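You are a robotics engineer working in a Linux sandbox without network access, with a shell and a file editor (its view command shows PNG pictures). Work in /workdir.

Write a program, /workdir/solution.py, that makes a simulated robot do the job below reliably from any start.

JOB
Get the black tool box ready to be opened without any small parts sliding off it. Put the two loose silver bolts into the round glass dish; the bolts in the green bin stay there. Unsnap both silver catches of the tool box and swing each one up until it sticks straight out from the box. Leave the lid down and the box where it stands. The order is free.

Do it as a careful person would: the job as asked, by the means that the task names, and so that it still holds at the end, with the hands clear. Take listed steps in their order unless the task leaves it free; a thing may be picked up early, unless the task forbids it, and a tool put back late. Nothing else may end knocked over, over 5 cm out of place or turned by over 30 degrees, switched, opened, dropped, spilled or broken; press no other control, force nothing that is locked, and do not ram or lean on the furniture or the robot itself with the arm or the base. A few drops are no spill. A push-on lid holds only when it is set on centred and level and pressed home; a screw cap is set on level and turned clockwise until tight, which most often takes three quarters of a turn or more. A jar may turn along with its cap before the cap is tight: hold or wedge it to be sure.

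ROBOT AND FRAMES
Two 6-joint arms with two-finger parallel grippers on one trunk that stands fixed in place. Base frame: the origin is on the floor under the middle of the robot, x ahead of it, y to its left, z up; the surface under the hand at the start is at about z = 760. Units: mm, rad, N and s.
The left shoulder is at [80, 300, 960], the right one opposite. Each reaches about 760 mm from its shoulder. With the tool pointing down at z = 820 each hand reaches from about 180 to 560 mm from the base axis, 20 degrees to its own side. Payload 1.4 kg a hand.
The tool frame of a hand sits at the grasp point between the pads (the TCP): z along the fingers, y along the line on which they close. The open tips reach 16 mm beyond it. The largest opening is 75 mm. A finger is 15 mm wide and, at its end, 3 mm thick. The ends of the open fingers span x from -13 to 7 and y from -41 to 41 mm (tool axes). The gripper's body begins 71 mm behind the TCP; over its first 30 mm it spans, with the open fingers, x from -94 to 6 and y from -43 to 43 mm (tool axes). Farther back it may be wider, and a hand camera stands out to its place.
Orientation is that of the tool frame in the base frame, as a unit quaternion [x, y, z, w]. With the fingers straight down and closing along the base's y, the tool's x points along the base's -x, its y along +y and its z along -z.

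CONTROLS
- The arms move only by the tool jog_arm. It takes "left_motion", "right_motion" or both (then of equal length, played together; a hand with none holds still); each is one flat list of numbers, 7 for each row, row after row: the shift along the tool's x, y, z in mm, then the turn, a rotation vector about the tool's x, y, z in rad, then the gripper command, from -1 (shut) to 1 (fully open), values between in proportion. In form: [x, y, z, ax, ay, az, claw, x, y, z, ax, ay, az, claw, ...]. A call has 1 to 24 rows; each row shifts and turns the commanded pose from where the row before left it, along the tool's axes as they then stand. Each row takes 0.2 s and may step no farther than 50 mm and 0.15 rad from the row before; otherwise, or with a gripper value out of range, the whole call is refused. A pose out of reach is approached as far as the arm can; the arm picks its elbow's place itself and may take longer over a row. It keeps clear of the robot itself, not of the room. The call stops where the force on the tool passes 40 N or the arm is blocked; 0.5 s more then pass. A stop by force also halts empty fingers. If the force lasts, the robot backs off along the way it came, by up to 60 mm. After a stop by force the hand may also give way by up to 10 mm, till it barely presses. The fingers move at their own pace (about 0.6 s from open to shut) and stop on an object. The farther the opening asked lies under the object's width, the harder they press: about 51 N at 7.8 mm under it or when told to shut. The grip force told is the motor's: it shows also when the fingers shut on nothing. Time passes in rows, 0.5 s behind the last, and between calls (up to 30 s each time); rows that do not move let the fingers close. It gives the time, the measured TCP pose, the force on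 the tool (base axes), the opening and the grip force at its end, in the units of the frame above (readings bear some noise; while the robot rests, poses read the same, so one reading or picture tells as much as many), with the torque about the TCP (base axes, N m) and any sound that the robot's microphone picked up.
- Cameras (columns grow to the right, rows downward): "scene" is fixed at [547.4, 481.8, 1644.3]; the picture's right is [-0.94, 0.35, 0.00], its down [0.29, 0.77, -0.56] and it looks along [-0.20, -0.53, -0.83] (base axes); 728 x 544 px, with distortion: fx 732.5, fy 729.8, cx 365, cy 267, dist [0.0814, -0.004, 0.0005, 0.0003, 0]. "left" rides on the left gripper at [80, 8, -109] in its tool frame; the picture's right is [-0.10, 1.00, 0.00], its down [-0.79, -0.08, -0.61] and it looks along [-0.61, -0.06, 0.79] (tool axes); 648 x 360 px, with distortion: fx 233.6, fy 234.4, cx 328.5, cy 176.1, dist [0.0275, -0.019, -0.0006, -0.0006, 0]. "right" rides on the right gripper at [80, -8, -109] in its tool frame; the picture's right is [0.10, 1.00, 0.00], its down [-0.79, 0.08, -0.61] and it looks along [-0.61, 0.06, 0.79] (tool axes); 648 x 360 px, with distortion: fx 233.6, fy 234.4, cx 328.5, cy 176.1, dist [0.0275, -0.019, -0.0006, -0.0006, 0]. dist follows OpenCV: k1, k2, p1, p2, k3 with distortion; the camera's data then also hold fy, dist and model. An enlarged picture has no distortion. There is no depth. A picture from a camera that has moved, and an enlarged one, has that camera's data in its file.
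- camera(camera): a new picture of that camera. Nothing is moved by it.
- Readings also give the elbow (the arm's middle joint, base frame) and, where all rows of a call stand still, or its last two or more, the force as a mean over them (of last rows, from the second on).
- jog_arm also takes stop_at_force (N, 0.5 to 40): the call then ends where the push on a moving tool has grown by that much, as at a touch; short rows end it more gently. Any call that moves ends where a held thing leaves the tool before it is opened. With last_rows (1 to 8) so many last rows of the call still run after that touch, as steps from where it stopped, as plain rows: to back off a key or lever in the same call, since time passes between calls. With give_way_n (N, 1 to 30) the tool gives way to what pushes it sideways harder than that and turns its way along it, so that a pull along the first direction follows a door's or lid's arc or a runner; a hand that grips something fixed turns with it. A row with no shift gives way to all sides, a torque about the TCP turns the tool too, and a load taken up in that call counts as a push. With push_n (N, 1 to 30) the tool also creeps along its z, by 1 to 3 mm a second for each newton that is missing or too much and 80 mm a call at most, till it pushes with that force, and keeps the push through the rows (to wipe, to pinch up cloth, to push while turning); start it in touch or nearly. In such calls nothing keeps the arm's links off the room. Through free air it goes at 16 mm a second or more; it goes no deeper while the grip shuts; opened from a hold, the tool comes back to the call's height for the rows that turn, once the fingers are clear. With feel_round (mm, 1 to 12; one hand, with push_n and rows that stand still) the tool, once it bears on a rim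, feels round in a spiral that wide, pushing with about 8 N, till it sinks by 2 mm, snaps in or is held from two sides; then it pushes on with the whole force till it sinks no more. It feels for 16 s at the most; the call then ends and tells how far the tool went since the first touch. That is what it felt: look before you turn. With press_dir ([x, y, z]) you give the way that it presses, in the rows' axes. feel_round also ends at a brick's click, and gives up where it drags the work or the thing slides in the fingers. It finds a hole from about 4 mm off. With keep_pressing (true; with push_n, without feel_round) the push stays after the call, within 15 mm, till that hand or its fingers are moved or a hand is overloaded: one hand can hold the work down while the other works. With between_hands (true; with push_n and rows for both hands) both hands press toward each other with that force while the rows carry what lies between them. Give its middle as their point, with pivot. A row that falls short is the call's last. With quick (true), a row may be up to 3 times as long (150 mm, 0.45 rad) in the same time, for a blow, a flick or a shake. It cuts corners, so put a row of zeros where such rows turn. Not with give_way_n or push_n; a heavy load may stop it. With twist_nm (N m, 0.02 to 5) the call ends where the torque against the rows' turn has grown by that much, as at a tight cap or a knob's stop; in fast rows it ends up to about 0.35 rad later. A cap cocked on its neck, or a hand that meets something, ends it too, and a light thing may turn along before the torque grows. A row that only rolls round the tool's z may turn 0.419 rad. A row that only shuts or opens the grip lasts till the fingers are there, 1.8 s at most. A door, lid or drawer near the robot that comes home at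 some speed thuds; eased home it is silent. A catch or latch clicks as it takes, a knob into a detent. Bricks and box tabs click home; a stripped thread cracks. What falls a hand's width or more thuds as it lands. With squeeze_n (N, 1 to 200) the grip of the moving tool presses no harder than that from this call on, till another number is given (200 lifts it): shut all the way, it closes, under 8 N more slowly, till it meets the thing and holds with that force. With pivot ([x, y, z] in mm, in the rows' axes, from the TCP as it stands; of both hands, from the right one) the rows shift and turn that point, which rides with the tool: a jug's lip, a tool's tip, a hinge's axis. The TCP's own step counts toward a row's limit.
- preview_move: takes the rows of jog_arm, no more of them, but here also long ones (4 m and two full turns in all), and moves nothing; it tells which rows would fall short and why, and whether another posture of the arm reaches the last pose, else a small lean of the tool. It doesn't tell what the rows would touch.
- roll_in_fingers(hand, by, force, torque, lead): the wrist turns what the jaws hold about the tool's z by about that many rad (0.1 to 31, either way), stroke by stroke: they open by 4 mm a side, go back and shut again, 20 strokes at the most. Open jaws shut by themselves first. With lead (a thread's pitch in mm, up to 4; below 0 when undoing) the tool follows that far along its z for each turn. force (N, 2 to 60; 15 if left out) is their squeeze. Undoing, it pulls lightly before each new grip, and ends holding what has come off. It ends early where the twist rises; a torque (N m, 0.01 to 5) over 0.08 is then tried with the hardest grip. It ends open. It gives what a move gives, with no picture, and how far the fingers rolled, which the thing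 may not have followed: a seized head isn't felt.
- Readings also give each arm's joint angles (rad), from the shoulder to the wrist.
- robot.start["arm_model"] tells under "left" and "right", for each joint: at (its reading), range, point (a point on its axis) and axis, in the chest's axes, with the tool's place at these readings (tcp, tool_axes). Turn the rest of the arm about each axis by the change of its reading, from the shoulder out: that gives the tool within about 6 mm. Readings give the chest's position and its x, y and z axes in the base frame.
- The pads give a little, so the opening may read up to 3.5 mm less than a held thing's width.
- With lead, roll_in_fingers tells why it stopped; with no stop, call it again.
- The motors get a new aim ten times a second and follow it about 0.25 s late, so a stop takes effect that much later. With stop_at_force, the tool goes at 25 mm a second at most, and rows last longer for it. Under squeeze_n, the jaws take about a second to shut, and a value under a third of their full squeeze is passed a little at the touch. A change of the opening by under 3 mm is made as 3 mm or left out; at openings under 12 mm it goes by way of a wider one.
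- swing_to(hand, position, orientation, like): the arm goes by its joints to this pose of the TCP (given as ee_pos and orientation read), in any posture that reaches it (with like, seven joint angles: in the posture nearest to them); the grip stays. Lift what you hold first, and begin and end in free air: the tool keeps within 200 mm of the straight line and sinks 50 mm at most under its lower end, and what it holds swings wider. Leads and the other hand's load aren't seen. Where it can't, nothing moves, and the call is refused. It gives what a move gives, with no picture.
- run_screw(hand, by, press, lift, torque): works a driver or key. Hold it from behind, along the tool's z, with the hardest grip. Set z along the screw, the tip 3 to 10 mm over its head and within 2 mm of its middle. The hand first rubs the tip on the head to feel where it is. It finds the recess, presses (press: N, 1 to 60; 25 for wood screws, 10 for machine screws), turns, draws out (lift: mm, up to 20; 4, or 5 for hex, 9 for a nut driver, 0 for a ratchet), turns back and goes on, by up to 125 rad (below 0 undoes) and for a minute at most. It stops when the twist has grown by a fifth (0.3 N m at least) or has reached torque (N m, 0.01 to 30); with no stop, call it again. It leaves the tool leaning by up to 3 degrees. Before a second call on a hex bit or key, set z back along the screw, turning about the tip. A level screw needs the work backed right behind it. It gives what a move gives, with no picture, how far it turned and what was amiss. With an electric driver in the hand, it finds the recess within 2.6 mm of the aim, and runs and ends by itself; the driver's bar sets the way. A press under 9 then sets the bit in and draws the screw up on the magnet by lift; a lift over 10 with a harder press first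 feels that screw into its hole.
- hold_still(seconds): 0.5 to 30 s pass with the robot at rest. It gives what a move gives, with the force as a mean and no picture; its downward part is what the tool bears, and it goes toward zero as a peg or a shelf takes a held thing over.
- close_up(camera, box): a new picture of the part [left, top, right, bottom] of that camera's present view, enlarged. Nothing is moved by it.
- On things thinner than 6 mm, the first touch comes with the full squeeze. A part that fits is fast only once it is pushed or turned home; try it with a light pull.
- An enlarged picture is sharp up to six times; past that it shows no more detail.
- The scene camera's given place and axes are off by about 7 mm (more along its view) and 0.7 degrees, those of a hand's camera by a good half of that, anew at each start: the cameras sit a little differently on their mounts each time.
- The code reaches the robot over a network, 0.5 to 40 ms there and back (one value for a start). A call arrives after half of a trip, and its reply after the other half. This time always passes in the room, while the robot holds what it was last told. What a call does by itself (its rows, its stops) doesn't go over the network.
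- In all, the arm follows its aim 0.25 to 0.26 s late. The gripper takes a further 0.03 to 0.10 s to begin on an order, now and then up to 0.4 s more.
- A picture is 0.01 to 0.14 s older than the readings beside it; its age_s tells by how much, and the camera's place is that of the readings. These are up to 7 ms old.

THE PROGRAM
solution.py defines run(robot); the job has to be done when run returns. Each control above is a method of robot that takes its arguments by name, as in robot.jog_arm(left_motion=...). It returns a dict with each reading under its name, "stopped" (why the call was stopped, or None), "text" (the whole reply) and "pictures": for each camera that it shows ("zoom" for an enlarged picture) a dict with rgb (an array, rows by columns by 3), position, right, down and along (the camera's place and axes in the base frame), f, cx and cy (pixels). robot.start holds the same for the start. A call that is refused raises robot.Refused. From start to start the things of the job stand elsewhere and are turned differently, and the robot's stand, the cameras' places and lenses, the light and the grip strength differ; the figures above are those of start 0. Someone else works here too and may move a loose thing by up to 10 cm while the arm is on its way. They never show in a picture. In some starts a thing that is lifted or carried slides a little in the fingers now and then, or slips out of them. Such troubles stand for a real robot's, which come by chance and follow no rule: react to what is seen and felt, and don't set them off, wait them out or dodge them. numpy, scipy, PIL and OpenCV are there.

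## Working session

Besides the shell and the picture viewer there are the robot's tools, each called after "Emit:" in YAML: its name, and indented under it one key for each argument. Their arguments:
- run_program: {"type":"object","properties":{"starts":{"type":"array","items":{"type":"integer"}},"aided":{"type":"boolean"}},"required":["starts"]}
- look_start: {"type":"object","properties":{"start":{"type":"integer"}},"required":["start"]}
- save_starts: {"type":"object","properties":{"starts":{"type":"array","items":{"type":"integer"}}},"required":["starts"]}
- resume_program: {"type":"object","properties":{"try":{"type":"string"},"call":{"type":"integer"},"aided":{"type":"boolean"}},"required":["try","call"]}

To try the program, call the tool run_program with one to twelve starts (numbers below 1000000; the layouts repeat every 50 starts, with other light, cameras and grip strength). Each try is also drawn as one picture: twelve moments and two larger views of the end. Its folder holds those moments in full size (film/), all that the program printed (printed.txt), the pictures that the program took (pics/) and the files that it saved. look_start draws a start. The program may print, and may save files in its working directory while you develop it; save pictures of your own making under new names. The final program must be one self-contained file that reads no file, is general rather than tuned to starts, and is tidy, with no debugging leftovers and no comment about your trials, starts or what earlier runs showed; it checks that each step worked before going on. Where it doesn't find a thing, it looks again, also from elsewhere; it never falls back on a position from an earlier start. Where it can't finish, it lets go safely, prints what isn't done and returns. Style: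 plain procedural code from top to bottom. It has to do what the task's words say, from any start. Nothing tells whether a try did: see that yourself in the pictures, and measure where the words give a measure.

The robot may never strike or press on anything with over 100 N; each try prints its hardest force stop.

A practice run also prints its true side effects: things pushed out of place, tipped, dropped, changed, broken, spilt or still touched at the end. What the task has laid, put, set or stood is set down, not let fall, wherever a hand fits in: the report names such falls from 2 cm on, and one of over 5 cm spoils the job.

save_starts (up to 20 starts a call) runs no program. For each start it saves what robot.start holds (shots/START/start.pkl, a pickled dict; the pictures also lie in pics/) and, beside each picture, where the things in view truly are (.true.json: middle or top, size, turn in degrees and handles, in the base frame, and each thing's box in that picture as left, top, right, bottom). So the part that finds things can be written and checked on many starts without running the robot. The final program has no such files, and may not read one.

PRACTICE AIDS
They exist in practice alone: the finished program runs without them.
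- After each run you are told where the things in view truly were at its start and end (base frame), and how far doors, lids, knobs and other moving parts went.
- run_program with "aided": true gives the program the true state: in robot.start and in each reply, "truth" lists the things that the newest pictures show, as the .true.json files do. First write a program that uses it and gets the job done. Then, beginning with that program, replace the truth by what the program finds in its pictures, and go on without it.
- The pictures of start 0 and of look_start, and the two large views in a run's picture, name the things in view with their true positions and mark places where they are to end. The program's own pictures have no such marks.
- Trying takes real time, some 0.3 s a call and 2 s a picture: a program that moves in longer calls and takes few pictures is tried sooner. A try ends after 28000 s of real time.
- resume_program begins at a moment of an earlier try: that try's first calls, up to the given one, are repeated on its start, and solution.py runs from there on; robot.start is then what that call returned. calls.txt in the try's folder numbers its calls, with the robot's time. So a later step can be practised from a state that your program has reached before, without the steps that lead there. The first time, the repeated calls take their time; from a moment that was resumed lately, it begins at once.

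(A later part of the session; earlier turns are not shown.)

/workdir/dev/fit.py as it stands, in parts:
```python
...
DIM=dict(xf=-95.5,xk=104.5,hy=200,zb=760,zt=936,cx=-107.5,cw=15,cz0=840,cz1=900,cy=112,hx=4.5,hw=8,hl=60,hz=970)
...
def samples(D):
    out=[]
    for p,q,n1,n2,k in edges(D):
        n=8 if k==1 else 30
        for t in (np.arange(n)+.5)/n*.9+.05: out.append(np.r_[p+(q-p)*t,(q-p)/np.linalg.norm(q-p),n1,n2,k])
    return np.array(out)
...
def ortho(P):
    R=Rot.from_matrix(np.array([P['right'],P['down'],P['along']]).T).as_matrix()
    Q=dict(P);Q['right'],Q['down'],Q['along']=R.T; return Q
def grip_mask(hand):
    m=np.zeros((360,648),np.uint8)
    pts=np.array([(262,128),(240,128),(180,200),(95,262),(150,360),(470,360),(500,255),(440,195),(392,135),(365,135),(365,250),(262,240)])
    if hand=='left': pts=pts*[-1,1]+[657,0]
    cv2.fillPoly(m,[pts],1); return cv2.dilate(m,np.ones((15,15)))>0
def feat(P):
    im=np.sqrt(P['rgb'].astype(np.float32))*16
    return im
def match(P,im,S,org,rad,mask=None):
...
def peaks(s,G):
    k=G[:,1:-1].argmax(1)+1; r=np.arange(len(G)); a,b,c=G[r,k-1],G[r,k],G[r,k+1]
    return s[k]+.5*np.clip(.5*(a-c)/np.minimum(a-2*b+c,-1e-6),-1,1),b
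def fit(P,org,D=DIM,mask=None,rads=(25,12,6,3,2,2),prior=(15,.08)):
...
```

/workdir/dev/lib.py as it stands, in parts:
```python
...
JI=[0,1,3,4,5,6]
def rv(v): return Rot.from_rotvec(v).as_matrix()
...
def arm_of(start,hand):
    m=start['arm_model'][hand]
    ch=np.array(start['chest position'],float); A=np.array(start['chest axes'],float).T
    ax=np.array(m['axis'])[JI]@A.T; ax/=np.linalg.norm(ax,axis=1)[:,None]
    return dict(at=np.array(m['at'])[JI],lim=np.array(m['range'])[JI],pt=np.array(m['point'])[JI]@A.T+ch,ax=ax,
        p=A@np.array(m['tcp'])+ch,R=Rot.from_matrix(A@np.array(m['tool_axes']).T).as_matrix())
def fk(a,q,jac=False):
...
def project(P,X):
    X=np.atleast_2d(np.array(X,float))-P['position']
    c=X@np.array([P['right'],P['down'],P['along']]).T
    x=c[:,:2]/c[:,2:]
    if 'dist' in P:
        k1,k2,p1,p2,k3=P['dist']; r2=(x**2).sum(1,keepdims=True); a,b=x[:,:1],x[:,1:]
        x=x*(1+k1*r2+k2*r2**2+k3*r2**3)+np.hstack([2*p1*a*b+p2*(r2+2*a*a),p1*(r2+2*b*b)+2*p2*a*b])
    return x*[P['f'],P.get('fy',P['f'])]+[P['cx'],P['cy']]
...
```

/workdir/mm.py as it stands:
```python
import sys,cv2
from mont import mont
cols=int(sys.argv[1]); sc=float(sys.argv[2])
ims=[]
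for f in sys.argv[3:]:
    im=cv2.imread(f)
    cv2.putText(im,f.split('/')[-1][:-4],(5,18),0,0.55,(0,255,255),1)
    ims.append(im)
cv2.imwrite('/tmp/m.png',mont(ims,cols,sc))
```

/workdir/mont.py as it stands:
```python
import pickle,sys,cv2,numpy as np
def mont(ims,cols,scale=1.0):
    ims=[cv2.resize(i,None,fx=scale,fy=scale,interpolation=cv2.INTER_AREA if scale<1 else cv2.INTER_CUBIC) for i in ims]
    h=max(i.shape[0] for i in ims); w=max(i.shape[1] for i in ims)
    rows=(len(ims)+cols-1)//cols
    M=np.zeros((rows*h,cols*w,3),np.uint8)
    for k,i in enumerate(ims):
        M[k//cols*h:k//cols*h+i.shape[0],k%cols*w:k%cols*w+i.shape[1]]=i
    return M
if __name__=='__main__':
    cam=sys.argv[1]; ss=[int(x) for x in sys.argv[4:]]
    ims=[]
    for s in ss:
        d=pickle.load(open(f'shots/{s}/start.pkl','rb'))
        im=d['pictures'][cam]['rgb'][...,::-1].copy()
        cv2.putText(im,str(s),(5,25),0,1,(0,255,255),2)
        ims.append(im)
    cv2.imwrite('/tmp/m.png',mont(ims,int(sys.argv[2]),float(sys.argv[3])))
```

Emit:
run_program:
  starts: [1,3,6,22]
  aided: true

```text
start 1: the program ran to its end; ended at 88 s after 80 calls; force stops 0; side effects: none; picture: runs/008_start1/film.png
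truly, at the start (base frame, mm): bolt middle [577.0, 68.0, 945.0], turned -124.0 degrees; glass dish middle [536.0, -321.0, 772.0], turned -96.0 degrees; bolt middle [673.0, -85.0, 945.0], turned 164.0 degrees; right tool box catch middle [519.0, -12.0, 870.0], turned to -0.0 degrees (shut 0.0, open 100.0); left tool box catch middle [519.0, 212.0, 870.0], turned to -0.0 degrees (shut 0.0, open 100.0); tool box lid middle [629.0, 100.0, 925.0], turned to -0.0 degrees (shut 0.0, open 105.0); tool box middle [625.0, 100.0, 820.0], turned -90.0 degrees; debug probe middle [728.0, -254.0, 764.0], turned -90.0 degrees; cream debug wire middle [786.0, -169.0, 782.0]; green debug wire middle [790.0, -172.0, 785.0]; blue debug wire middle [789.0, -170.0, 780.0]; purple debug wire middle [792.0, -172.0, 778.0]; flux brush middle [719.0, -560.0, 766.0], turned -90.0 degrees
truly, at the end (base frame, mm): bolt middle [577.0, 68.0, 945.0], turned -124.0 degrees; glass dish middle [536.0, -321.0, 772.0], turned -96.0 degrees; bolt middle [673.0, -85.0, 945.0], turned 164.0 degrees; right tool box catch middle [519.0, -12.0, 870.0], turned to -0.0 degrees (shut 0.0, open 100.0); left tool box catch middle [519.0, 212.0, 870.0], turned to -0.0 degrees (shut 0.0, open 100.0); tool box lid middle [629.0, 100.0, 925.0], turned to -0.0 degrees (shut 0.0, open 105.0); tool box middle [625.0, 100.0, 820.0], turned -90.0 degrees
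truly, parts that move: right tool box catch turns from 0 (shut) to 100 (open) degrees: -0 at the start, -0 to -0 on the way, -0 at the end; left tool box catch turns from 0 (shut) to 100 (open) degrees: -0 at the start, -0 to -0 on the way, -0 at the end; tool box lid turns from 0 (shut) to 105 (open) degrees: -0 at the start, -0 to -0 on the way, -0 at the end; lamp shade turns from 0 (shut) to 40 (open) degrees: 0 at the start, 0 to 0 on the way, 0 at the end
open 75.0 q [ 0.59 -0.04  2.08  0.14  1.7   0.48]
 t 23.0 [ 303.3 -208.4  934.1] tilt 29.7 az 45.1 F [4.6, 1.7, 2.5] open 75.0 q [ 0.15 -0.27  2.29  0.69  1.27  0.12]
 t 24.9 [408.8 -97.9 970.3] tilt 21.9 az 39.7 F [-7.3, -4.5, -3.8] open 75.0 q [ 0.53  0.31  1.5   0.95  1.51 -0.31]
 t 27.3 [ 341.7  -52.3 1054.5] tilt 22.4 az 14.5 F [-1.7, -2.5, -4.7] open 75.0 q [0.7  0.2  1.32 1.27 1.74 0.99]
 t 30.7 [ 309.6 -145.3  869.3] tilt 23.7 az 33.2 F [2.2, 4.6, -0.2] open 75.0 q [ 0.68 -0.06  2.37  0.41  1.61 -0.72]
 t 32.5 [ 323.5 -121.5 1004.2] tilt 44.0 az 9.8 F [-0.3, -3.0, -3.9] open 75.0 q [ 0.83 -0.24  2.08  0.65  2.01 -0.06]
 t 37.3 [ 589.1 -122.1 1072.9] tilt 54.3 az 51.1 F [-12.7, -1.4, -6.3] open 75.0 q [ 0.18  0.69  0.74  0.9   1.01 -0.18]
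 t 39.1 [ 567.7  -39.4 1060.6] tilt 46.9 az 18.1 F [-8.3, -6.3, -5.0] open 75.0 q [ 0.55  0.72  0.7   0.92  1.74 -0.36]
 t 41.1 [ 518.3 -109.8 1080.4] tilt 37.2 az 25.0 F [-0.8, -0.6, -3.0] open 75.0 q [0.36 0.56 0.79 1.15 1.52 0.23]
 t 42.8 [ 561.4 -100.  1081.8] tilt 55.6 az 64.1 F [-2.5, 0.7, -1.5] open 75.0 q [ 0.18  0.8   0.52  1.11  0.84 -0.08]
 t 44.3 [ 591.   -19.9 1062.7] tilt 52.5 az 41.4 F [0.2, -0.4, -0.8] open 75.0 q [0.37 0.78 0.68 0.8  1.29 0.62]
 t 47.5 [ 554.4 -101.5 1082.7] tilt 41.0 az 51.6 F [-3.1, -0.6, -4.1] open 75.0 q [ 0.34  0.67  0.64  1.2   1.22 -1.11]
 t 50.7 [ 564.9  -23.9 1085.6] tilt 52.0 az 13.9 F [1.2, 0.4, 0.8] open 75.0 q [0.53 0.66 0.74 0.85 1.8  0.47]
 t 52.4 [ 593.6  -68.7 1052.4] tilt 52.3 az 39.0 F [-6.5, -2.2, -3.0] open 75.0 q [ 0.35  0.66  0.88  0.71  1.31 -0.16]
 t 63.4 [426.5 181.3 978.4] tilt 49.1 az -16.6 F [1.4, 1.4, 2.9] open 75.0 q [ 0.23 -0.14  2.19  0.24  1.53  0.58]
 t 65.5 [358.3 259.9 981.6] tilt 55.3 az -8.8 F [4.0, -1.2, 3.0] open 75.0 q [ 0.22 -0.58  2.51  0.25  1.63 -0.4 ]
 t 66.9 [341.  271.7 869.5] tilt 56.7 az -9.3 F [0.1, 1.2, 3.2] open 75.0 q [ 0.26 -0.39  2.98 -0.44  1.65 -0.78]
 t 68.6 [297.4 353.3 882.8] tilt 39.6 az -37.1 F [-2.0, -3.1, -1.0] open 75.0 q [-0.49 -0.28  2.52  0.56  0.95 -1.13]
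 t 72.2 [340.6 151.9 930.5] tilt 33.0 az 16.4 F [-2.5, 4.0, -2.1] open 75.0 q [ 0.58 -0.14  2.21  0.67  2.    1.42]
 t 76.7 [ 507.5  180.3 1077.6] tilt 59.1 az -16.7 F [-5.6, -0.3, -3.2] open 75.0 q [0.23 0.03 1.73 0.36 1.51 0.16]
 t 79.4 [ 647.4  209.2 1060.7] tilt 54.7 az -42.1 F [5.5, -0.7, 2.7] open 75.0 q [ 0.07  0.63  0.95  0.72  1.05 -1.3 ]
 t 82.2 [ 614.7  186.6 1059.3] tilt 51.3 az -36.0 F [-13.3, 0.8, -6.7] open 75.0 q [0.08 0.7  0.78 0.85 1.15 0.06]

start 3: the program ran to its end; ended at 80 s after 76 calls; force stops 0; side effects: none; picture: runs/008_start3/film.png
truly, at the start (base frame, mm): bolt middle [736.0, -3.0, 945.0], turned -58.0 degrees; glass dish middle [688.0, -425.0, 772.0], turned 51.0 degrees; bolt middle [612.0, 12.0, 945.0], turned -96.0 degrees; right tool box catch middle [569.0, -112.0, 870.0], turned to -0.0 degrees (shut 0.0, open 100.0); left tool box catch middle [569.0, 112.0, 870.0], turned to -0.0 degrees (shut 0.0, open 100.0); debug probe middle [778.0, -354.0, 764.0], turned -90.0 degrees; tool box lid middle [679.0, 0.0, 925.0], turned to -0.0 degrees (shut 0.0, open 105.0); tool box middle [675.0, 0.0, 820.0], turned -90.0 degrees
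truly, at the end (base frame, mm): bolt middle [736.0, -3.0, 945.0], turned -58.0 degrees; glass dish middle [688.0, -425.0, 772.0], turned 51.0 degrees; bolt middle [612.0, 12.0, 945.0], turned -96.0 degrees; right tool box catch middle [569.0, -112.0, 870.0], turned to -0.0 degrees (shut 0.0, open 100.0); left tool box catch middle [569.0, 112.0, 870.0], turned to -0.0 degrees (shut 0.0, open 100.0)
truly, parts that move: right tool box catch turns from 0 (shut) to 100 (open) degrees: -0 at the start, -0 to -0 on the way, -0 at the end; left tool box catch turns from 0 (shut) to 100 (open) degrees: -0 at the start, -0 to -0 on the way, -0 at the end; tool box lid turns from 0 (shut) to 105 (open) degrees: -0 at the start, -0 to -0 on the way, -0 at the end; lamp shade turns from 0 (shut) to 40 (open) degrees: 0 at the start, 0 to 0 on the way, 0 at the end
F [0.1, -0.5, 1.8] open 74.9 q [0.66 0.56 1.43 0.82 1.88 0.24]
 t 21.6 [ 448.7 -284.1  956.9] tilt 19.6 az 56.9 F [-3.0, 1.4, -2.4] open 74.9 q [-0.05  0.45  1.36  1.15  1.28 -0.28]
 t 24.1 [ 368.6 -148.7  932.5] tilt 48.2 az 2.6 F [3.3, 3.0, 1.5] open 74.9 q [ 0.72 -0.11  2.33  0.2   2.06 -0.36]
 t 25.7 [ 364.  -148.6  893.1] tilt 54.9 az -3.8 F [1.2, -0.4, 2.4] open 74.9 q [ 0.74 -0.06  2.5  -0.08  2.2   0.17]
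 t 27.0 [ 441.1 -169.7  939.7] tilt 33.9 az 10.7 F [-7.4, -2.2, -2.6] open 74.9 q [0.34 0.15 1.89 0.52 1.66 0.2 ]
 t 28.3 [ 438.6 -216.1 1046.9] tilt 51.4 az 34.7 F [3.4, 2.2, 0.4] open 74.9 q [ 0.04 -0.09  1.86  0.56  1.14 -0.02]
 t 30.4 [ 559.3  -30.7 1087.7] tilt 48.5 az 6.5 F [0.6, -0.4, -0.7] open 74.9 q [0.53 0.71 0.61 1.02 1.88 0.78]
 t 34.3 [ 590.9 -160.5 1084.1] tilt 49.8 az 51.1 F [11.4, 1.9, 5.7] open 74.9 q [ 0.17  0.54  0.94  0.94  1.04 -1.36]
 t 37.2 [ 603.8 -141.5 1066.7] tilt 50.5 az 27.0 F [-3.8, -1.9, -0.5] open 74.9 q [0.21 0.62 0.87 0.78 1.37 0.17]
 t 38.4 [ 598.   -72.2 1081.5] tilt 55.8 az 27.2 F [0.0, -0.1, -1.7] open 74.9 q [ 0.38  0.6   0.9   0.66  1.49 -0.01]
 t 40.3 [ 571.7 -160.5 1102.5] tilt 53.2 az 45.2 F [5.5, 0.9, 1.2] open 74.9 q [ 0.18  0.45  1.02  0.84  1.1  -0.91]
 t 42.2 [ 565.  -171.2 1067.8] tilt 52.8 az 24.5 F [4.0, -0.1, 0.5] open 74.9 q [ 0.19  0.35  1.3   0.58  1.38 -0.02]
 t 44.2 [ 576.8  -57.4 1109.9] tilt 54.7 az 19.1 F [-0.7, -0.2, 0.3] open 74.9 q [0.4  0.53 0.94 0.72 1.62 0.83]
 t 45.3 [ 590.8 -140.3 1051.6] tilt 49.1 az 18.9 F [4.0, 1.5, 2.5] open 74.9 q [0.24 0.53 1.09 0.68 1.5  0.41]
 t 56.2 [374.2 150.8 975.9] tilt 51.0 az -14.8 F [1.3, -0.2, 1.9] open 74.9 q [ 0.45 -0.32  2.34  0.24  1.72  0.56]
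 t 58.9 [347.4 226.5 877.3] tilt 31.2 az -26.6 F [1.9, -0.6, 1.7] open 74.9 q [ 0.3  -0.16  2.47  0.3   1.49 -0.76]
 t 62.1 [423.3  54.8 942.8] tilt 41.4 az -7.9 F [-3.1, 3.1, -0.9] open 74.9 q [0.63 0.16 1.94 0.38 1.89 1.06]
 t 64.1 [375.8 252.4 860.9] tilt 41.7 az -25.2 F [5.8, -0.9, -1.6] open 74.9 q [-0.08 -0.03  2.54 -0.02  1.23  0.45]
 t 66.8 [ 434.3  215.9 1084.7] tilt 32.6 az -24.9 F [-0.1, 1.1, -0.5] open 74.9 q [ 0.24  0.1   1.36  1.12  1.47 -0.65]
 t 68.7 [ 586.3  116.4 1089.6] tilt 47.9 az -5.0 F [5.4, -0.6, 3.3] open 74.9 q [ 0.41  0.75  0.52  1.06  1.81 -0.02]
 t 70.4 [ 569.5  193.2 1078.2] tilt 52.1 az -40.8 F [10.6, 0.3, 5.4] open 74.9 q [0.03 0.51 1.02 0.83 1.05 0.22]
 t 73.6 [ 668.9  111.6 1089.2] tilt 59.8 az -48.5 F [-10.4, 2.1, -5.1] open 74.9 q [ 0.23  0.9   0.44  0.86  1.04 -1.22]

start 6: the program ran to its end; ended at 82 s after 80 calls; force stops 0; side effects: none; picture: runs/008_start6/film.png
truly, at the start (base frame, mm): bolt middle [583.0, -105.0, 945.0], turned 157.0 degrees; glass dish middle [543.0, -337.0, 772.0], turned 29.0 degrees; bolt middle [513.0, -6.0, 945.0], turned 130.0 degrees; right tool box catch middle [469.0, -112.0, 870.0], turned to -0.0 degrees (shut 0.0, open 100.0); left tool box catch middle [469.0, 112.0, 870.0], turned to -0.0 degrees (shut 0.0, open 100.0); debug probe middle [678.0, -354.0, 764.0], turned -90.0 degrees; tool box lid middle [579.0, 0.0, 925.0], turned to -0.0 degrees (shut 0.0, open 105.0); cream debug wire middle [736.0, -269.0, 782.0]; green debug wire middle [740.0, -272.0, 785.0]; blue debug wire middle [739.0, -270.0, 780.0]; tool box middle [575.0, 0.0, 820.0], turned -90.0 degrees; purple debug wire middle [742.0, -272.0, 778.0]; orange jumper wire middle [759.0,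 -199.0, 849.0]; long white jumper wire middle [777.0, -168.0, 864.0]; pink jumper wire middle [779.0, -173.0, 859.0]; small logic chip middle [804.0, -208.0, 886.0], turned -90.0 degrees
truly, at the end (base frame, mm): bolt middle [583.0, -105.0, 945.0], turned 157.0 degrees; glass dish middle [543.0, -337.0, 772.0], turned 29.0 degrees; bolt middle [513.0, -6.0, 945.0], turned 130.0 degrees; right tool box catch middle [469.0, -112.0, 870.0], turned to -0.0 degrees (shut 0.0, open 100.0); left tool box catch middle [469.0, 112.0, 870.0], turned to -0.0 degrees (shut 0.0, open 100.0); debug probe middle [678.0, -354.0, 764.0], turned -90.0 degrees; tool box lid middle [579.0, 0.0, 925.0], turned to -0.0 degrees (shut 0.0, open 105.0); tool box middle [575.0, 0.0, 820.0], turned -90.0 degrees
truly, parts that move: right tool box catch turns from 0 (shut) to 100 (open) degrees: -0 at the start, -0 to -0 on the way, -0 at the end; left tool box catch turns from 0 (shut) to 100 (open) degrees: -0 at the start, -0 to -0 on the way, -0 at the end; tool box lid turns from 0 (shut) to 105 (open) degrees: -0 at the start, -0 to -0 on the way, -0 at the end; lamp shade turns from 0 (shut) to 40 (open) degrees: 0 at the start, 0 to 0 on the way, 0 at the end
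.2 q [-0.02 -0.21  2.51  0.12  1.19  0.24]
 t 22.6 [ 363.4 -243.2  947.4] tilt 53.4 az 20.6 F [3.5, 1.6, 1.2] open 75.2 q [-0.02 -0.43  2.55  0.13  1.27  0.32]
 t 24.3 [ 296.6 -191.1 1075.4] tilt 42.1 az 32.6 F [0.2, -0.1, -2.4] open 75.2 q [ 0.37 -0.48  1.93  0.97  1.44 -0.14]
 t 26.1 [340.9 -86.  914.1] tilt 46.2 az 2.3 F [-1.0, -2.8, 1.7] open 75.2 q [ 0.83 -0.04  2.27  0.28  2.11  0.63]
 t 29.2 [ 366.7 -175.6  892.2] tilt 30.6 az 43.6 F [2.4, 2.7, 0.6] open 75.2 q [ 0.42 -0.07  2.33  0.38  1.4  -1.12]
 t 33.0 [ 321.5 -309.5  908.6] tilt 28.7 az 21.3 F [1.2, -0.9, -1.7] open 75.2 q [-0.27 -0.22  2.36  0.59  1.28  0.29]
 t 38.0 [ 495.2 -102.3 1098.3] tilt 51.1 az 32.7 F [-1.2, -1.8, -0.7] open 75.2 q [ 0.47  0.15  1.45  0.65  1.49 -0.88]
 t 39.4 [ 571.3 -178.8 1051.6] tilt 49.6 az 52.1 F [-8.9, 0.0, -5.2] open 75.2 q [ 0.12  0.51  1.07  0.87  1.   -0.93]
 t 40.7 [ 597.  -103.3 1060.6] tilt 56.1 az 44.0 F [-10.2, -3.3, -4.9] open 75.2 q [ 0.27  0.56  1.05  0.61  1.16 -0.49]
 t 41.9 [ 530.2 -157.9 1063.5] tilt 53.3 az 39.1 F [5.9, 1.6, 3.5] open 75.2 q [ 0.22  0.23  1.48  0.56  1.2  -0.61]
 t 44.6 [ 484.7  -35.5 1064.8] tilt 42.7 az -5.7 F [1.4, 0.5, 1.0] open 75.2 q [0.65 0.54 0.9  1.11 2.05 0.81]
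 t 47.0 [ 536.1  -40.4 1077.6] tilt 53.4 az 8.4 F [2.0, 2.4, 0.6] open 75.2 q [ 0.64  0.51  1.05  0.71  1.96 -0.31]
 t 48.4 [ 457.9 -112.5 1062.5] tilt 57.0 az 34.4 F [4.9, 3.1, 4.1] open 75.2 q [ 0.46 -0.07  1.88  0.34  1.46 -0.73]
 t 49.9 [ 529.7 -120.5 1098.7] tilt 56.2 az 50.2 F [-8.0, -0.2, -5.3] open 75.2 q [ 0.23  0.34  1.21  0.73  1.04 -0.4 ]
 t 60.8 [ 323.4   73.  1058.2] tilt 30.9 az 13.9 F [-2.9, 6.9, -6.0] open 75.2 q [0.88 0.23 1.28 1.38 2.05 0.5 ]
 t 62.5 [ 297.6  208.6 1035.2] tilt 34.2 az -34.0 F [2.5, -1.3, 3.7] open 75.2 q [ 0.17 -0.41  2.    0.99  1.33  0.28]
 t 64.1 [296.7 154.4 957.5] tilt 55.9 az -13.2 F [4.0, -0.7, 3.4] open 75.2 q [ 0.65 -0.69  2.65  0.25  1.92  0.76]
 t 66.0 [279.3 282.8 932.1] tilt 38.7 az -24.4 F [-0.4, -3.2, -2.3] open 75.2 q [-0.09 -0.63  2.53  0.63  1.25 -0.35]
 t 67.8 [305.5 169.4 914.2] tilt 21.9 az -7.9 F [-3.5, 4.7, -3.4] open 75.2 q [ 0.64 -0.09  2.2   0.7   1.75 -0.29]
 t 72.2 [ 492.7  176.9 1097.5] tilt 39.2 az -29.0 F [-8.6, 1.6, -8.3] open 75.2 q [ 0.24  0.32  1.08  1.08  1.41 -0.3 ]
 t 74.3 [ 547.1   88.6 1058.7] tilt 55.7 az -23.9 F [6.8, -1.1, 3.0] open 75.2 q [0.34 0.31 1.45 0.41 1.51 0.6 ]
 t 75.7 [ 513.3   82.6 1092.3] tilt 47.4 az -25.8 F [-1.3, 1.2, -0.7] open 75.2 q [0.42 0.37 1.12 0.83 1.55 0.25]

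start 22: the program ran to its end; ended at 78 s after 78 calls; force stops 0; side effects: none; picture: runs/008_start22/film.png
truly, at the start (base frame, mm): bolt middle [757.0, 13.0, 945.0], turned 31.0 degrees; glass dish middle [592.0, -250.0, 772.0], turned 36.0 degrees; bolt middle [620.0, -71.0, 945.0], turned 62.0 degrees; right tool box catch middle [569.0, -12.0, 870.0], turned to -0.0 degrees (shut 0.0, open 100.0); left tool box catch middle [569.0, 212.0, 870.0], turned to -0.0 degrees (shut 0.0, open 100.0); tool box lid middle [679.0, 100.0, 925.0], turned to -0.0 degrees (shut 0.0, open 105.0); tool box middle [675.0, 100.0, 820.0], turned -90.0 degrees; debug probe middle [778.0, -254.0, 764.0], turned -90.0 degrees
truly, at the end (base frame, mm): bolt middle [757.0, 13.0, 945.0], turned 31.0 degrees; glass dish middle [592.0, -250.0, 772.0], turned 36.0 degrees; bolt middle [620.0, -71.0, 945.0], turned 62.0 degrees; right tool box catch middle [569.0, -12.0, 870.0], turned to -0.0 degrees (shut 0.0, open 100.0); left tool box catch middle [569.0, 212.0, 870.0], turned to -0.0 degrees (shut 0.0, open 100.0); tool box lid middle [679.0, 100.0, 925.0], turned to -0.0 degrees (shut 0.0, open 105.0)
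truly, parts that move: right tool box catch turns from 0 (shut) to 100 (open) degrees: -0 at the start, -0 to -0 on the way, -0 at the end; left tool box catch turns from 0 (shut) to 100 (open) degrees: -0 at the start, -0 to -0 on the way, -0 at the end; tool box lid turns from 0 (shut) to 105 (open) degrees: -0 at the start, -0 to -0 on the way, -0 at the end; lamp shade turns from 0 (shut) to 40 (open) degrees: 0 at the start, 0 to 0 on the way, 0 at the end
9 q [0.66 0.15 1.67 0.34 1.8  0.51]
 t 24.7 [ 351.4 -155.8  976.1] tilt 48.0 az 28.1 F [2.2, 3.3, 1.5] open 74.9 q [ 0.59 -0.39  2.38  0.32  1.64 -0.76]
 t 27.9 [ 350.7  -91.2 1036.3] tilt 24.9 az 19.9 F [-3.3, -1.2, -4.7] open 74.9 q [0.58 0.07 1.56 1.09 1.67 0.79]
 t 30.2 [ 348.3  -69.5 1060.8] tilt 33.8 az 33.4 F [-1.3, -2.6, -3.6] open 74.9 q [ 0.72  0.03  1.54  0.99  1.65 -0.11]
 t 32.8 [ 438.5 -146.5 1033.8] tilt 36.4 az 18.3 F [-0.5, -1.2, -1.3] open 74.9 q [0.31 0.07 1.65 0.78 1.56 0.79]
 t 33.9 [ 446.6 -145.1 1043.1] tilt 43.3 az 18.0 F [6.0, 1.0, 1.7] open 74.9 q [0.33 0.02 1.71 0.65 1.58 0.56]
 t 36.4 [ 606.2  -41.8 1079.5] tilt 58.2 az 26.5 F [-5.7, -2.7, -1.8] open 74.9 q [ 0.47  0.64  0.89  0.59  1.58 -0.39]
 t 37.6 [ 582.9  -19.  1056.4] tilt 54.6 az 11.6 F [-10.1, -8.2, -5.6] open 74.9 q [ 0.6   0.72  0.81  0.7   1.89 -0.24]
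 t 39.7 [ 561.1  -85.9 1043.1] tilt 52.0 az 50.0 F [7.9, 2.9, 3.4] open 74.9 q [ 0.35  0.4   1.36  0.55  1.17 -1.2 ]
 t 41.6 [ 603.9  -29.5 1074.7] tilt 57.6 az 47.5 F [-12.2, -4.8, -5.9] open 74.9 q [ 0.41  0.7   0.78  0.69  1.22 -0.62]
 t 42.5 [ 629.1  -73.5 1071.9] tilt 57.7 az 49.6 F [-1.5, 0.1, -0.1] open 74.9 q [ 0.3   0.77  0.67  0.77  1.1  -0.78]
 t 44.0 [ 561.9  -22.3 1079.1] tilt 47.7 az 38.1 F [9.3, 3.9, 3.9] open 74.9 q [ 0.49  0.79  0.49  1.03  1.44 -0.31]
 t 44.7 [ 569.7  -43.4 1050.1] tilt 46.2 az 41.9 F [8.3, 3.0, 2.9] open 74.9 q [ 0.43  0.73  0.69  0.93  1.35 -0.3 ]
 t 46.3 [ 598.8 -113.7 1072.6] tilt 46.3 az 42.3 F [8.2, 2.6, 4.8] open 74.9 q [ 0.3   0.75  0.58  1.05  1.26 -0.84]
 t 57.1 [419.5 359.1 945.1] tilt 32.8 az -31.8 F [-3.3, -2.4, -1.0] open 74.9 q [-0.29  0.13  1.86  0.74  1.16 -0.58]
 t 58.9 [459.7 365.3 917. ] tilt 43.2 az -34.1 F [-3.7, -3.6, 0.3] open 74.9 q [-0.4   0.31  1.85  0.5   0.96 -0.01]
 t 60.4 [366.4 404.5 872.2] tilt 21.9 az -43.3 F [2.8, 0.4, -1.5] open 74.9 q [-0.43  0.27  1.96  0.77  1.22 -0.65]
 t 62.5 [398.1 320.8 982.8] tilt 44.2 az -21.4 F [2.8, 1.2, 0.7] open 74.9 q [-0.12 -0.28  2.21  0.5   1.24 -1.01]
 t 63.7 [372.3 258.4 951.8] tilt 31.7 az -24.7 F [3.7, 1.0, 2.3] open 74.9 q [ 0.19 -0.23  2.23  0.61  1.45 -1.06]
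 t 69.4 [ 620.7  137.1 1108.7] tilt 56.9 az -0.3 F [3.2, -0.8, 0.9] open 74.9 q [ 0.4   0.71  0.64  0.83  1.9  -0.41]
 t 71.0 [ 562.4  282.8 1045.9] tilt 42.0 az -20.0 F [9.7, -0.3, 4.2] open 74.9 q [-0.02  0.46  1.12  0.87  1.32 -0.26]
 t 72.7 [ 582.7  266.7 1092.6] tilt 44.3 az -24.2 F [-11.7, 0.5, -7.4] open 74.9 q [ 0.04  0.53  0.85  1.03  1.31 -0.82]
```

```bash
cd /workdir; python3 mm.py 5 0.6 $(ls runs/008_start22/pics/*.png | tail -31 | head -30)
```

```text
(no output)
```

View /tmp/m.png

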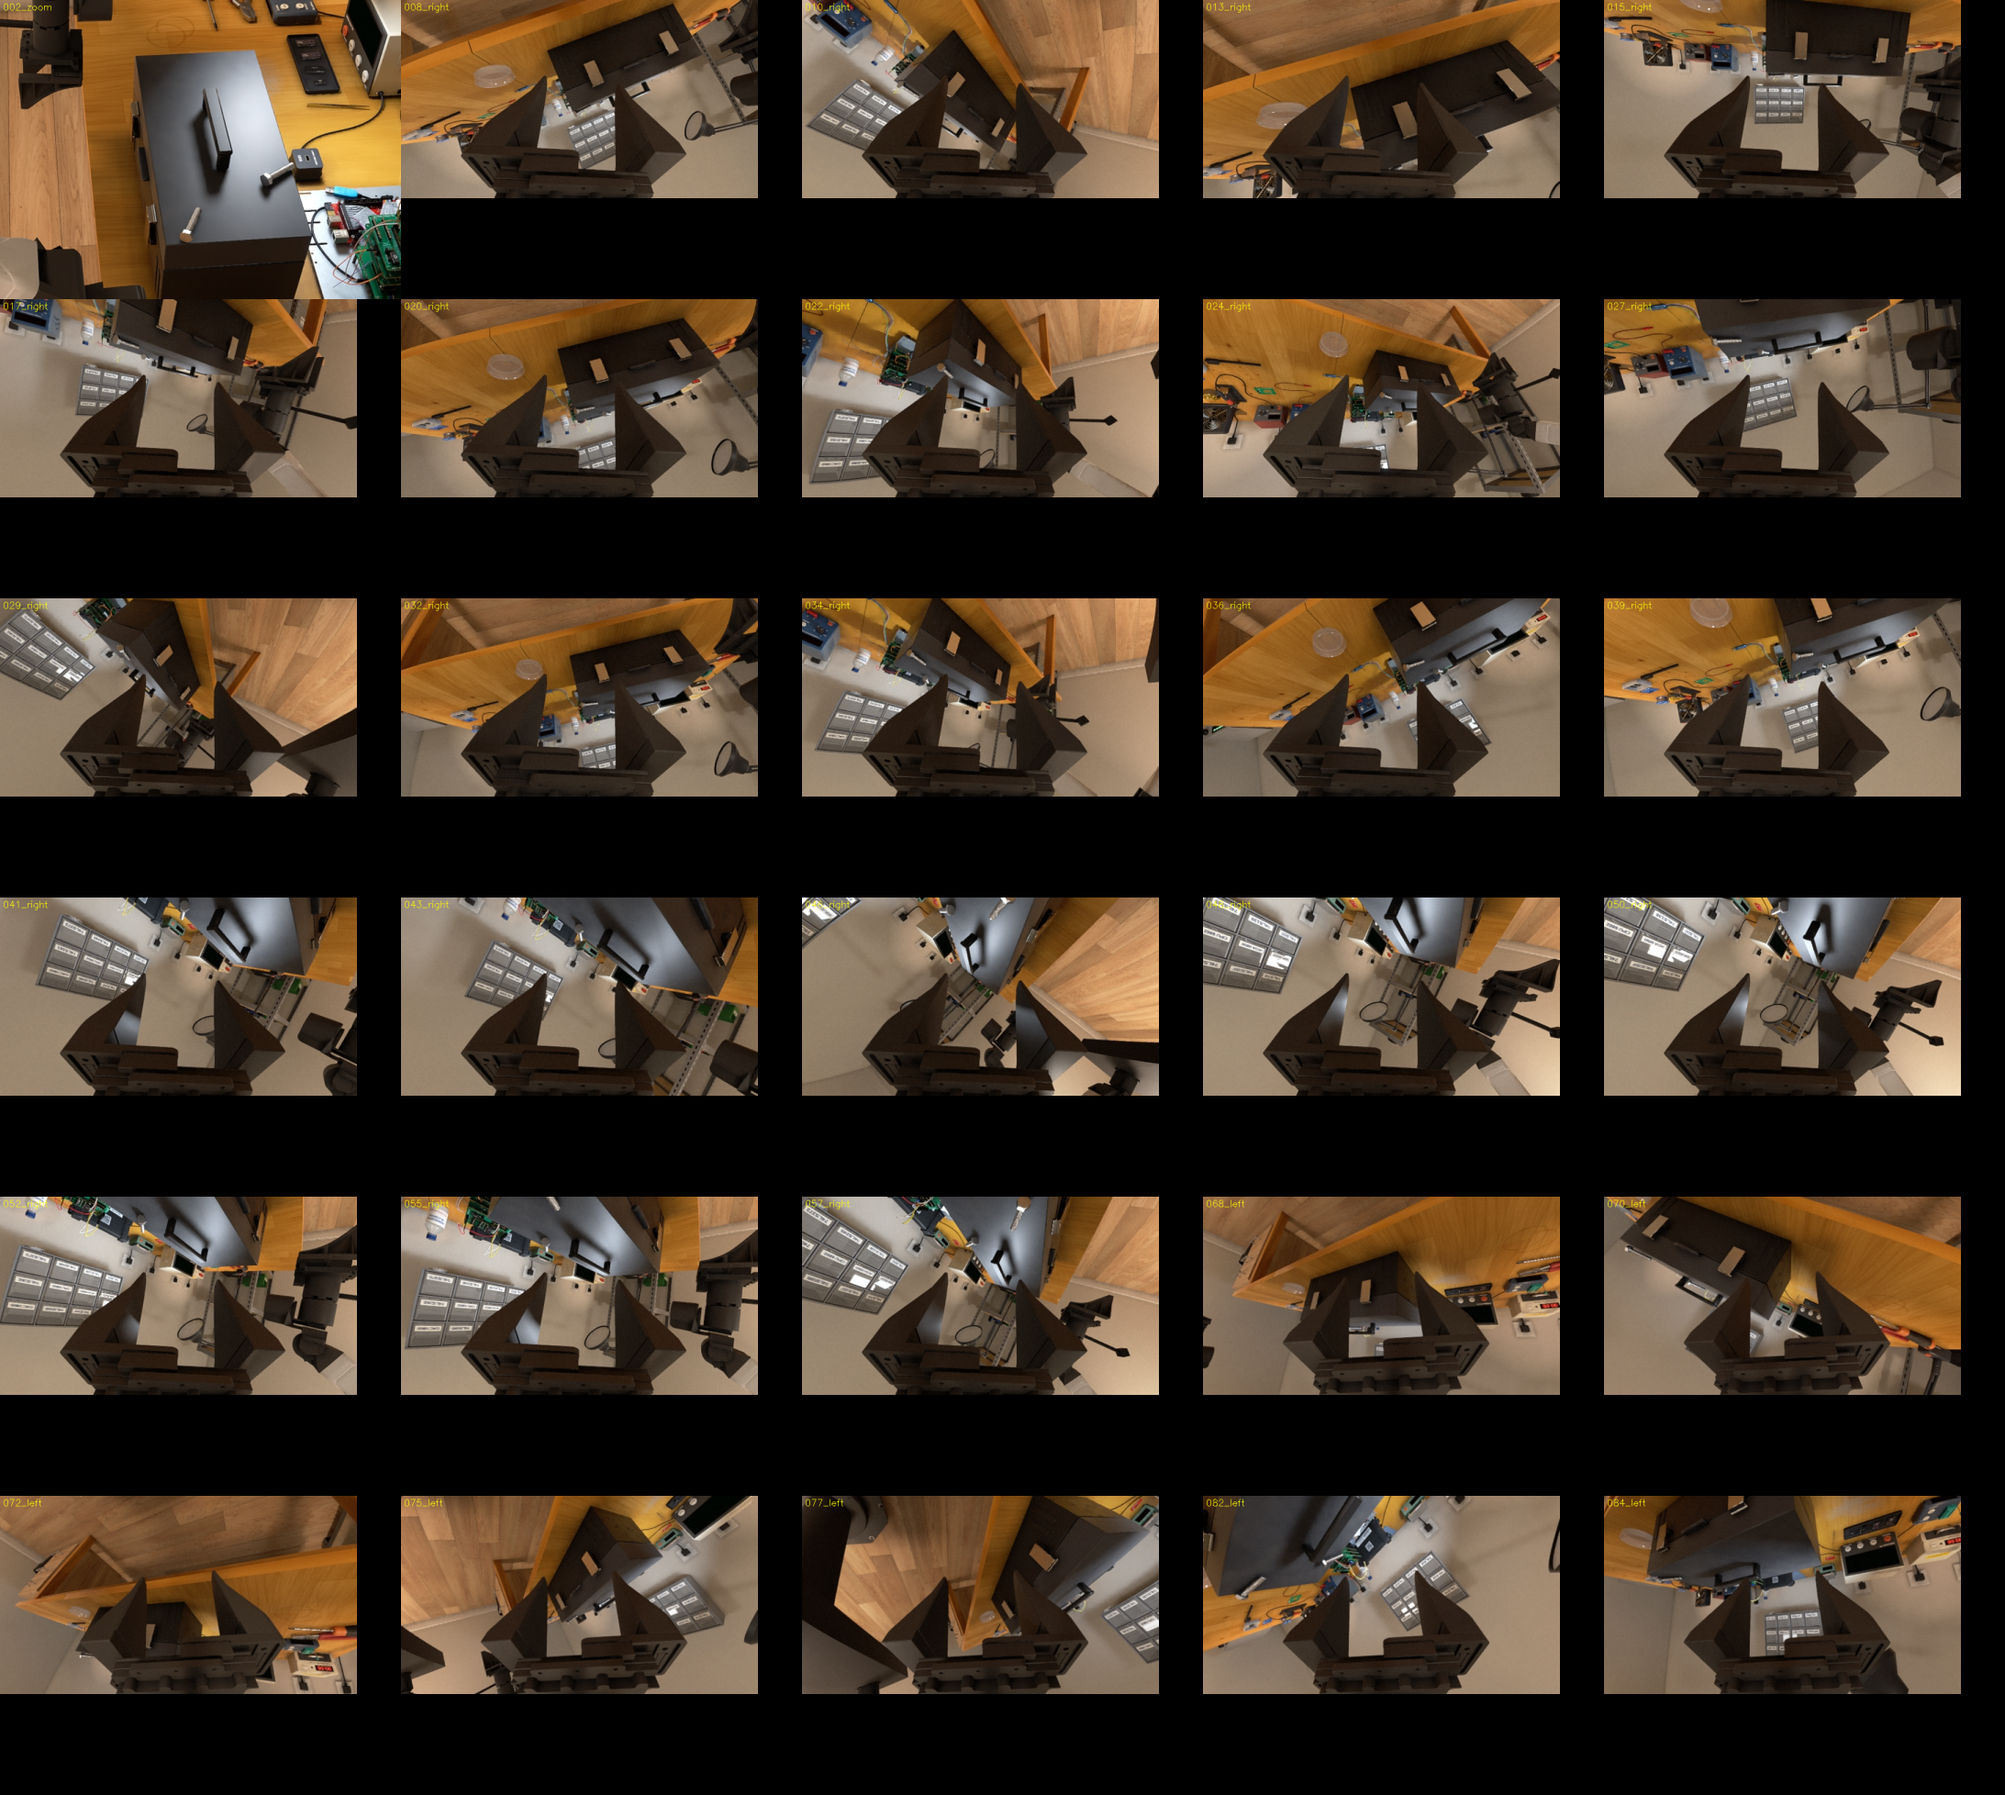

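```bash
cd /workdir && cat > dev/cal.py <<'E'
from fit import *
ST=pickle.load(open('/workdir/shots/0/start.pkl','rb'))
ARM={h:arm_of(ST,h) for h in('left','right')}
def view(l):
    h=l['cam']; r=l['read']; q=np.array(r[h+'_joint angles'])[JI]
    p=np.array(r[h+'_ee_pos']); R=Rot.from_quat(r[h+'_orientation']).as_matrix()
    P=ortho(l['pic']); C=np.array([P['right'],P['down'],P['along']]).T
    p0,R0=fk(ARM[h],q)
    org=np.array([t['centre'] for t in l['truth'] if t['name']=='tool box'][0])*[1,1,0] if l['truth'] and any(t['name']=='tool box' for t in l['truth']) else None
    return dict(h=h,q=q,p=p,R=R,p0=p0,R0=R0,P=P,mt=R.T@(P['position']-p),mR=R.T@C,im=feat(P),org=org,F=np.array(r[h+'_force']),read=r)
def tool(v,th):
    p1,R1=fk(ARM[v['h']],v['q']+th[:6]); return v['p']+p1-v['p0'],R1@v['R0'].T@v['R']
def cam(v,th):
    p,R=tool(v,th); Q=dict(v['P']); Q['position']=p+R@(v['mt']+th[6:9])
    Q['right'],Q['down'],Q['along']=(R@rv(th[9:12])@v['mR']).T; return Q
def calib(V,D=DIM,th=None,rads=(25,15,8,4,3,2)):
    S=samples(D); th=np.zeros(12) if th is None else th
    sig=np.r_[[.03]*6,[4]*3,[.008]*3]
    for rad in rads:
        M=[]
        for v in V:
            i,u,n,s,G=match(cam(v,th),v['im'],S,v['org'],rad,grip_mask(v['h']))
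            d,g=peaks(s,G); ok=g>8
            M.append((S[i[ok],:3]+v['org'],(u+d[:,None]*n)[ok],n[ok],np.minimum(g[ok]/30,1)))
        def res(th): return np.concatenate([((project(cam(v,th),X)-t)*n).sum(1)*w for v,(X,t,n,w) in zip(V,M)]+[th/sig*rad/4])
        th=least_squares(res,th,loss='cauchy',f_scale=rad/5,x_scale=sig,max_nfev=8).x
    return th,np.median(abs(res(th)))
E
cat > /tmp/a.py <<'E'
import sys; sys.path.insert(0,'/workdir/dev')
from cal import *
out={}
for s in (1,3,6,22):
    L=pickle.load(open(f'/workdir/runs/008_start{s}/log.pkl','rb'))
    org=view([l for l in L if l['cam']=='right'][0])['org']
    for h in('right','left'):
        V=[view(l) for l in L if l['cam']==h]
        for v in V: v['org']=org
        th,m=calib(V)
        print(s,h,np.degrees(th[:6]),th[6:9],np.degrees(th[9:]),m)
        out[s,h]=th
        if h=='right':
          for v in V[:14]:
            F=fit(cam(v,th),org,mask=grip_mask(h),rads=(6,4,3,2,2))
            if F: print('    ',F['x'][:3],np.degrees(F['x'][3:]),F['good'],F['tot'],' tcp err',tool(v,th)[0]-v['p'])
pickle.dump(out,open('/tmp/th.pkl','wb'))
E
time python3 /tmp/a.py
```

```text
1 right [-0.28  0.39 -0.81  0.21 -0.85  3.54] [ 1.5   7.55 -5.58] [-0.13 -0.   -0.01] 0.6167218791154179
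     [-2.1  -2.56 -1.94] [ 0.02 -0.52 -0.12] 179 259  tcp err [2.1  3.17 4.45]
     [-0.87 -0.87 -1.52] [ 0.34  0.04 -0.12] 157 229  tcp err [0.38 3.32 3.65]
     [ 1.55 -0.69  9.91] [0.23 2.04 0.04] 130 207  tcp err [0.21 3.89 1.18]
     [ 1.76  8.74 -3.28] [-0.64  0.15 -0.57] 128 188  tcp err [-0.56  2.72  1.06]
     [-1.   -1.9  -1.94] [ 0.57 -0.15 -0.28] 120 168  tcp err [1.92 5.41 2.24]
     [-0.12 -1.52 -0.7 ] [0.6  0.2  0.21] 166 239  tcp err [0.7  4.52 0.58]
     [-4.31 -2.45 -2.02] [-0.09 -0.49  0.04] 103 130  tcp err [0.88 3.78 2.76]
     [-1.93 -1.03  0.06] [ 0.09 -0.19 -0.22] 140 218  tcp err [0.22 3.04 2.98]
     [ 0.6  -4.82 -3.87] [ 0.42 -0.65  0.47] 128 176  tcp err [1.67 4.36 3.44]
     [-3.06 -2.2  -5.88] [ 0.29 -0.6   0.09] 146 182  tcp err [2.32 4.02 4.12]
     [ 0.35  0.95 -3.03] [ 0.01  0.15 -0.2 ] 116 144  tcp err [0.03 3.59 1.32]
     [-2.11 -1.97 -3.64] [ 0.49 -0.27 -0.03] 181 247  tcp err [2.03 4.36 2.38]
     [-1.6  -0.82 -6.64] [ 0.28 -0.34  0.18] 75 121  tcp err [-0.36  3.69  0.74]
     [-2.45 -1.79 -2.35] [ 0.47 -0.13 -0.01] 153 189  tcp err [0.04 4.7  0.86]
1 left [-0.82  2.07 -2.39  4.97 -0.57 -3.47] [-1.72 -5.1   6.45] [-0.08 -1.19  0.26] 0.6595033549846612
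3 right [-0.53  1.08 -1.46  2.15 -0.39 -0.73] [ 5.05  2.94 -7.95] [ 0.18 -0.33 -0.13] 0.5123772358909467
     [ 3.61 -0.29 -0.06] [-0.01  0.07  0.28] 217 276  tcp err [-1.55 -1.87  0.5 ]
     [ 0.72 -0.16  2.11] [-0.02  0.13 -0.01] 166 214  tcp err [-2.81 -3.61 -2.27]
     [ 0.09  0.44 -1.59] [-0.2  -0.28 -0.18] 106 115  tcp err [-0.08 -2.41 -0.77]
     [ 2.89 -0.35  2.84] [-0.    0.62  0.14] 71 91  tcp err [ 0.86 -3.51 -3.66]
     [ 4.17 -1.94  0.92] [-0.18  0.25  0.51] 127 179  tcp err [-0.57 -4.17 -2.04]
     [ 1.8  -0.38 -1.39] [0.05 0.16 0.21] 218 266  tcp err [-1.84 -2.46  0.11]
     [0.22 3.02 0.99] [-0.19 -0.06  0.02] 158 184  tcp err [-1.33 -2.46 -0.87]
     [5.63 2.5  1.63] [-0.16  0.51 -0.04] 116 149  tcp err [-1.74 -3.31 -0.73]
     [ 4.32 -5.56 11.59] [0.57 1.76 0.88] 52 57  tcp err [-0.48 -4.79 -2.18]
     [2.41 0.68 0.02] [-0.21 -0.02 -0.08] 139 176  tcp err [-2.63 -2.82 -0.28]
     [ 7.97 -5.35  7.53] [-0.13  1.37  1.  ] 88 124  tcp err [ 1.19 -2.38 -1.4 ]
     [ 0.16 -1.79 -2.23] [-0.05 -0.35  0.22] 100 111  tcp err [ 1.39 -2.15 -2.24]
     [ 0.28  0.68 -0.14] [-0.1  -0.18  0.02] 171 215  tcp err [-0.67 -3.55 -2.08]
     [ 0.91  0.78 -1.9 ] [ 0.13  0.19 -0.07] 187 253  tcp err [-0.35 -3.01 -1.76]
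3 left [-0.76 -0.11 -2.91  6.   -0.21 -2.03] [ 5.9  -1.67  7.94] [-0.47 -0.23 -0.04] 0.5214941638134822
6 right [-0.21 -0.18  0.59 -1.51 -1.24 -1.34] [-9.99  4.31 -1.65] [ 0.49 -0.2  -0.18] 0.6669781914365771
     [-1.12 -1.59 -0.02] [ 0.31 -0.02  0.04] 131 177  tcp err [ 0.57  3.16 -2.85]
     [-3.48  1.18  4.26] [-0.57 -0.31 -0.15] 144 207  tcp err [4.01 1.14 2.24]
     [  2.36   4.79 -11.74] [-0.66 -0.83 -0.38] 62 89  tcp err [ 3.32  2.51 -1.11]
     [-0.63 -0.76  0.37] [ 0.41  0.01 -0.15] 142 182  tcp err [ 0.45  3.02 -3.16]
     [-1.3  -1.12 -1.19] [ 0.31 -0.25  0.3 ] 167 207  tcp err [ 0.83  3.15 -1.27]
     [-1.76  1.35 -3.22] [-0.02 -0.42 -0.11] 127 155  tcp err [1.58 1.66 0.73]
     [-1.96 -1.99 -2.84] [ 0.44 -0.2   0.02] 158 204  tcp err [ 1.94  3.28 -1.01]
     [-0.6  -3.29 -3.34] [ 0.05 -0.58  0.3 ] 171 246  tcp err [3.79 0.64 1.25]
     [-0.4  -0.6  -2.56] [ 0.05 -0.55 -0.27] 199 259  tcp err [1.38 1.17 1.24]
     [ 0.41 -0.43 -3.85] [ 0.24 -0.85  0.12] 158 199  tcp err [1.25 1.27 1.3 ]
     [-2.59 -0.03 -1.49] [ 0.23 -0.33 -0.12] 145 251  tcp err [3.05 2.92 0.66]
     [ 0.32 -1.84 -1.23] [ 0.27 -0.27  0.11] 123 162  tcp err [ 0.48  2.58 -0.68]
     [ 0.17  3.38 -0.26] [-0.47  0.12 -0.  ] 73 112  tcp err [2.44 3.31 0.54]
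     [ 1.3  -1.02 -0.84] [-0.12  0.45  0.04] 75 111  tcp err [ 2.8   0.77 -0.  ]
6 left [-0.22 -0.08  0.27 -2.57 -1.42 -2.88] [  1.48  -9.11 -10.78] [-1.39 -0.62 -0.02] 0.60279629306466
22 right [ 0.58 -0.11 -0.03 -1.19  1.4   0.92] [-3.44  0.21  3.49] [-0.21 -0.53  0.13] 0.6829481593680241
     [-3.54  1.14  3.57] [ 0.07  0.37 -0.42] 127 167  tcp err [3.72 2.63 4.19]
     [ 3.6  -0.97  9.4 ] [-0.12  1.55  0.17] 82 100  tcp err [2.16 3.93 3.81]
     [-2.29  0.82  1.04] [-0.1   0.38 -0.36] 100 127  tcp err [4.25 3.64 2.34]
     [-2.34  0.46  3.13] [ 0.14  0.29 -0.39] 125 168  tcp err [1.8 2.9 5.2]
     [-3.9   2.88  1.68] [ 0.   -0.12 -0.22] 151 204  tcp err [1.77 2.88 4.97]
     [-2.74  1.75  2.31] [-0.    0.27 -0.45] 184 239  tcp err [4.24 2.95 2.69]
     [-6.49  2.66 -0.05] [-0.14 -0.35 -0.54] 151 224  tcp err [3.84 2.16 2.15]
     [-7.    1.79  0.11] [-0.13 -0.42 -0.43] 197 264  tcp err [4.48 0.36 0.77]
     [-6.96  4.84  6.53] [-0.33  0.51 -0.82] 102 127  tcp err [1.77 3.22 5.35]
     [-8.64  2.95  0.93] [ 0.16 -0.36 -0.51] 200 289  tcp err [2.75 1.58 4.35]
     [-2.26  1.92  3.41] [ 0.12  0.43 -0.23] 177 231  tcp err [4.38 2.88 2.25]
     [-7.17  5.05  2.54] [-0.19 -0.02 -0.9 ] 155 210  tcp err [3.03 3.2  3.18]
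     [ 0.05 -2.36 -0.85] [ 0.18 -0.02  0.39] 91 133  tcp err [4.45 1.99 3.13]
     [-5.16  1.85 -1.96] [ 0.31 -0.3  -1.07] 98 155  tcp err [3.98 2.13 3.79]
22 left [-0.48  0.44 -0.85  2.02 -1.05 -3.27] [-3.12 -0.74  5.43] [-0.49  0.01 -0.13] 0.45348410553528207
real	0m16.432s
user	0m27.801s
sys	0m0.227s
```

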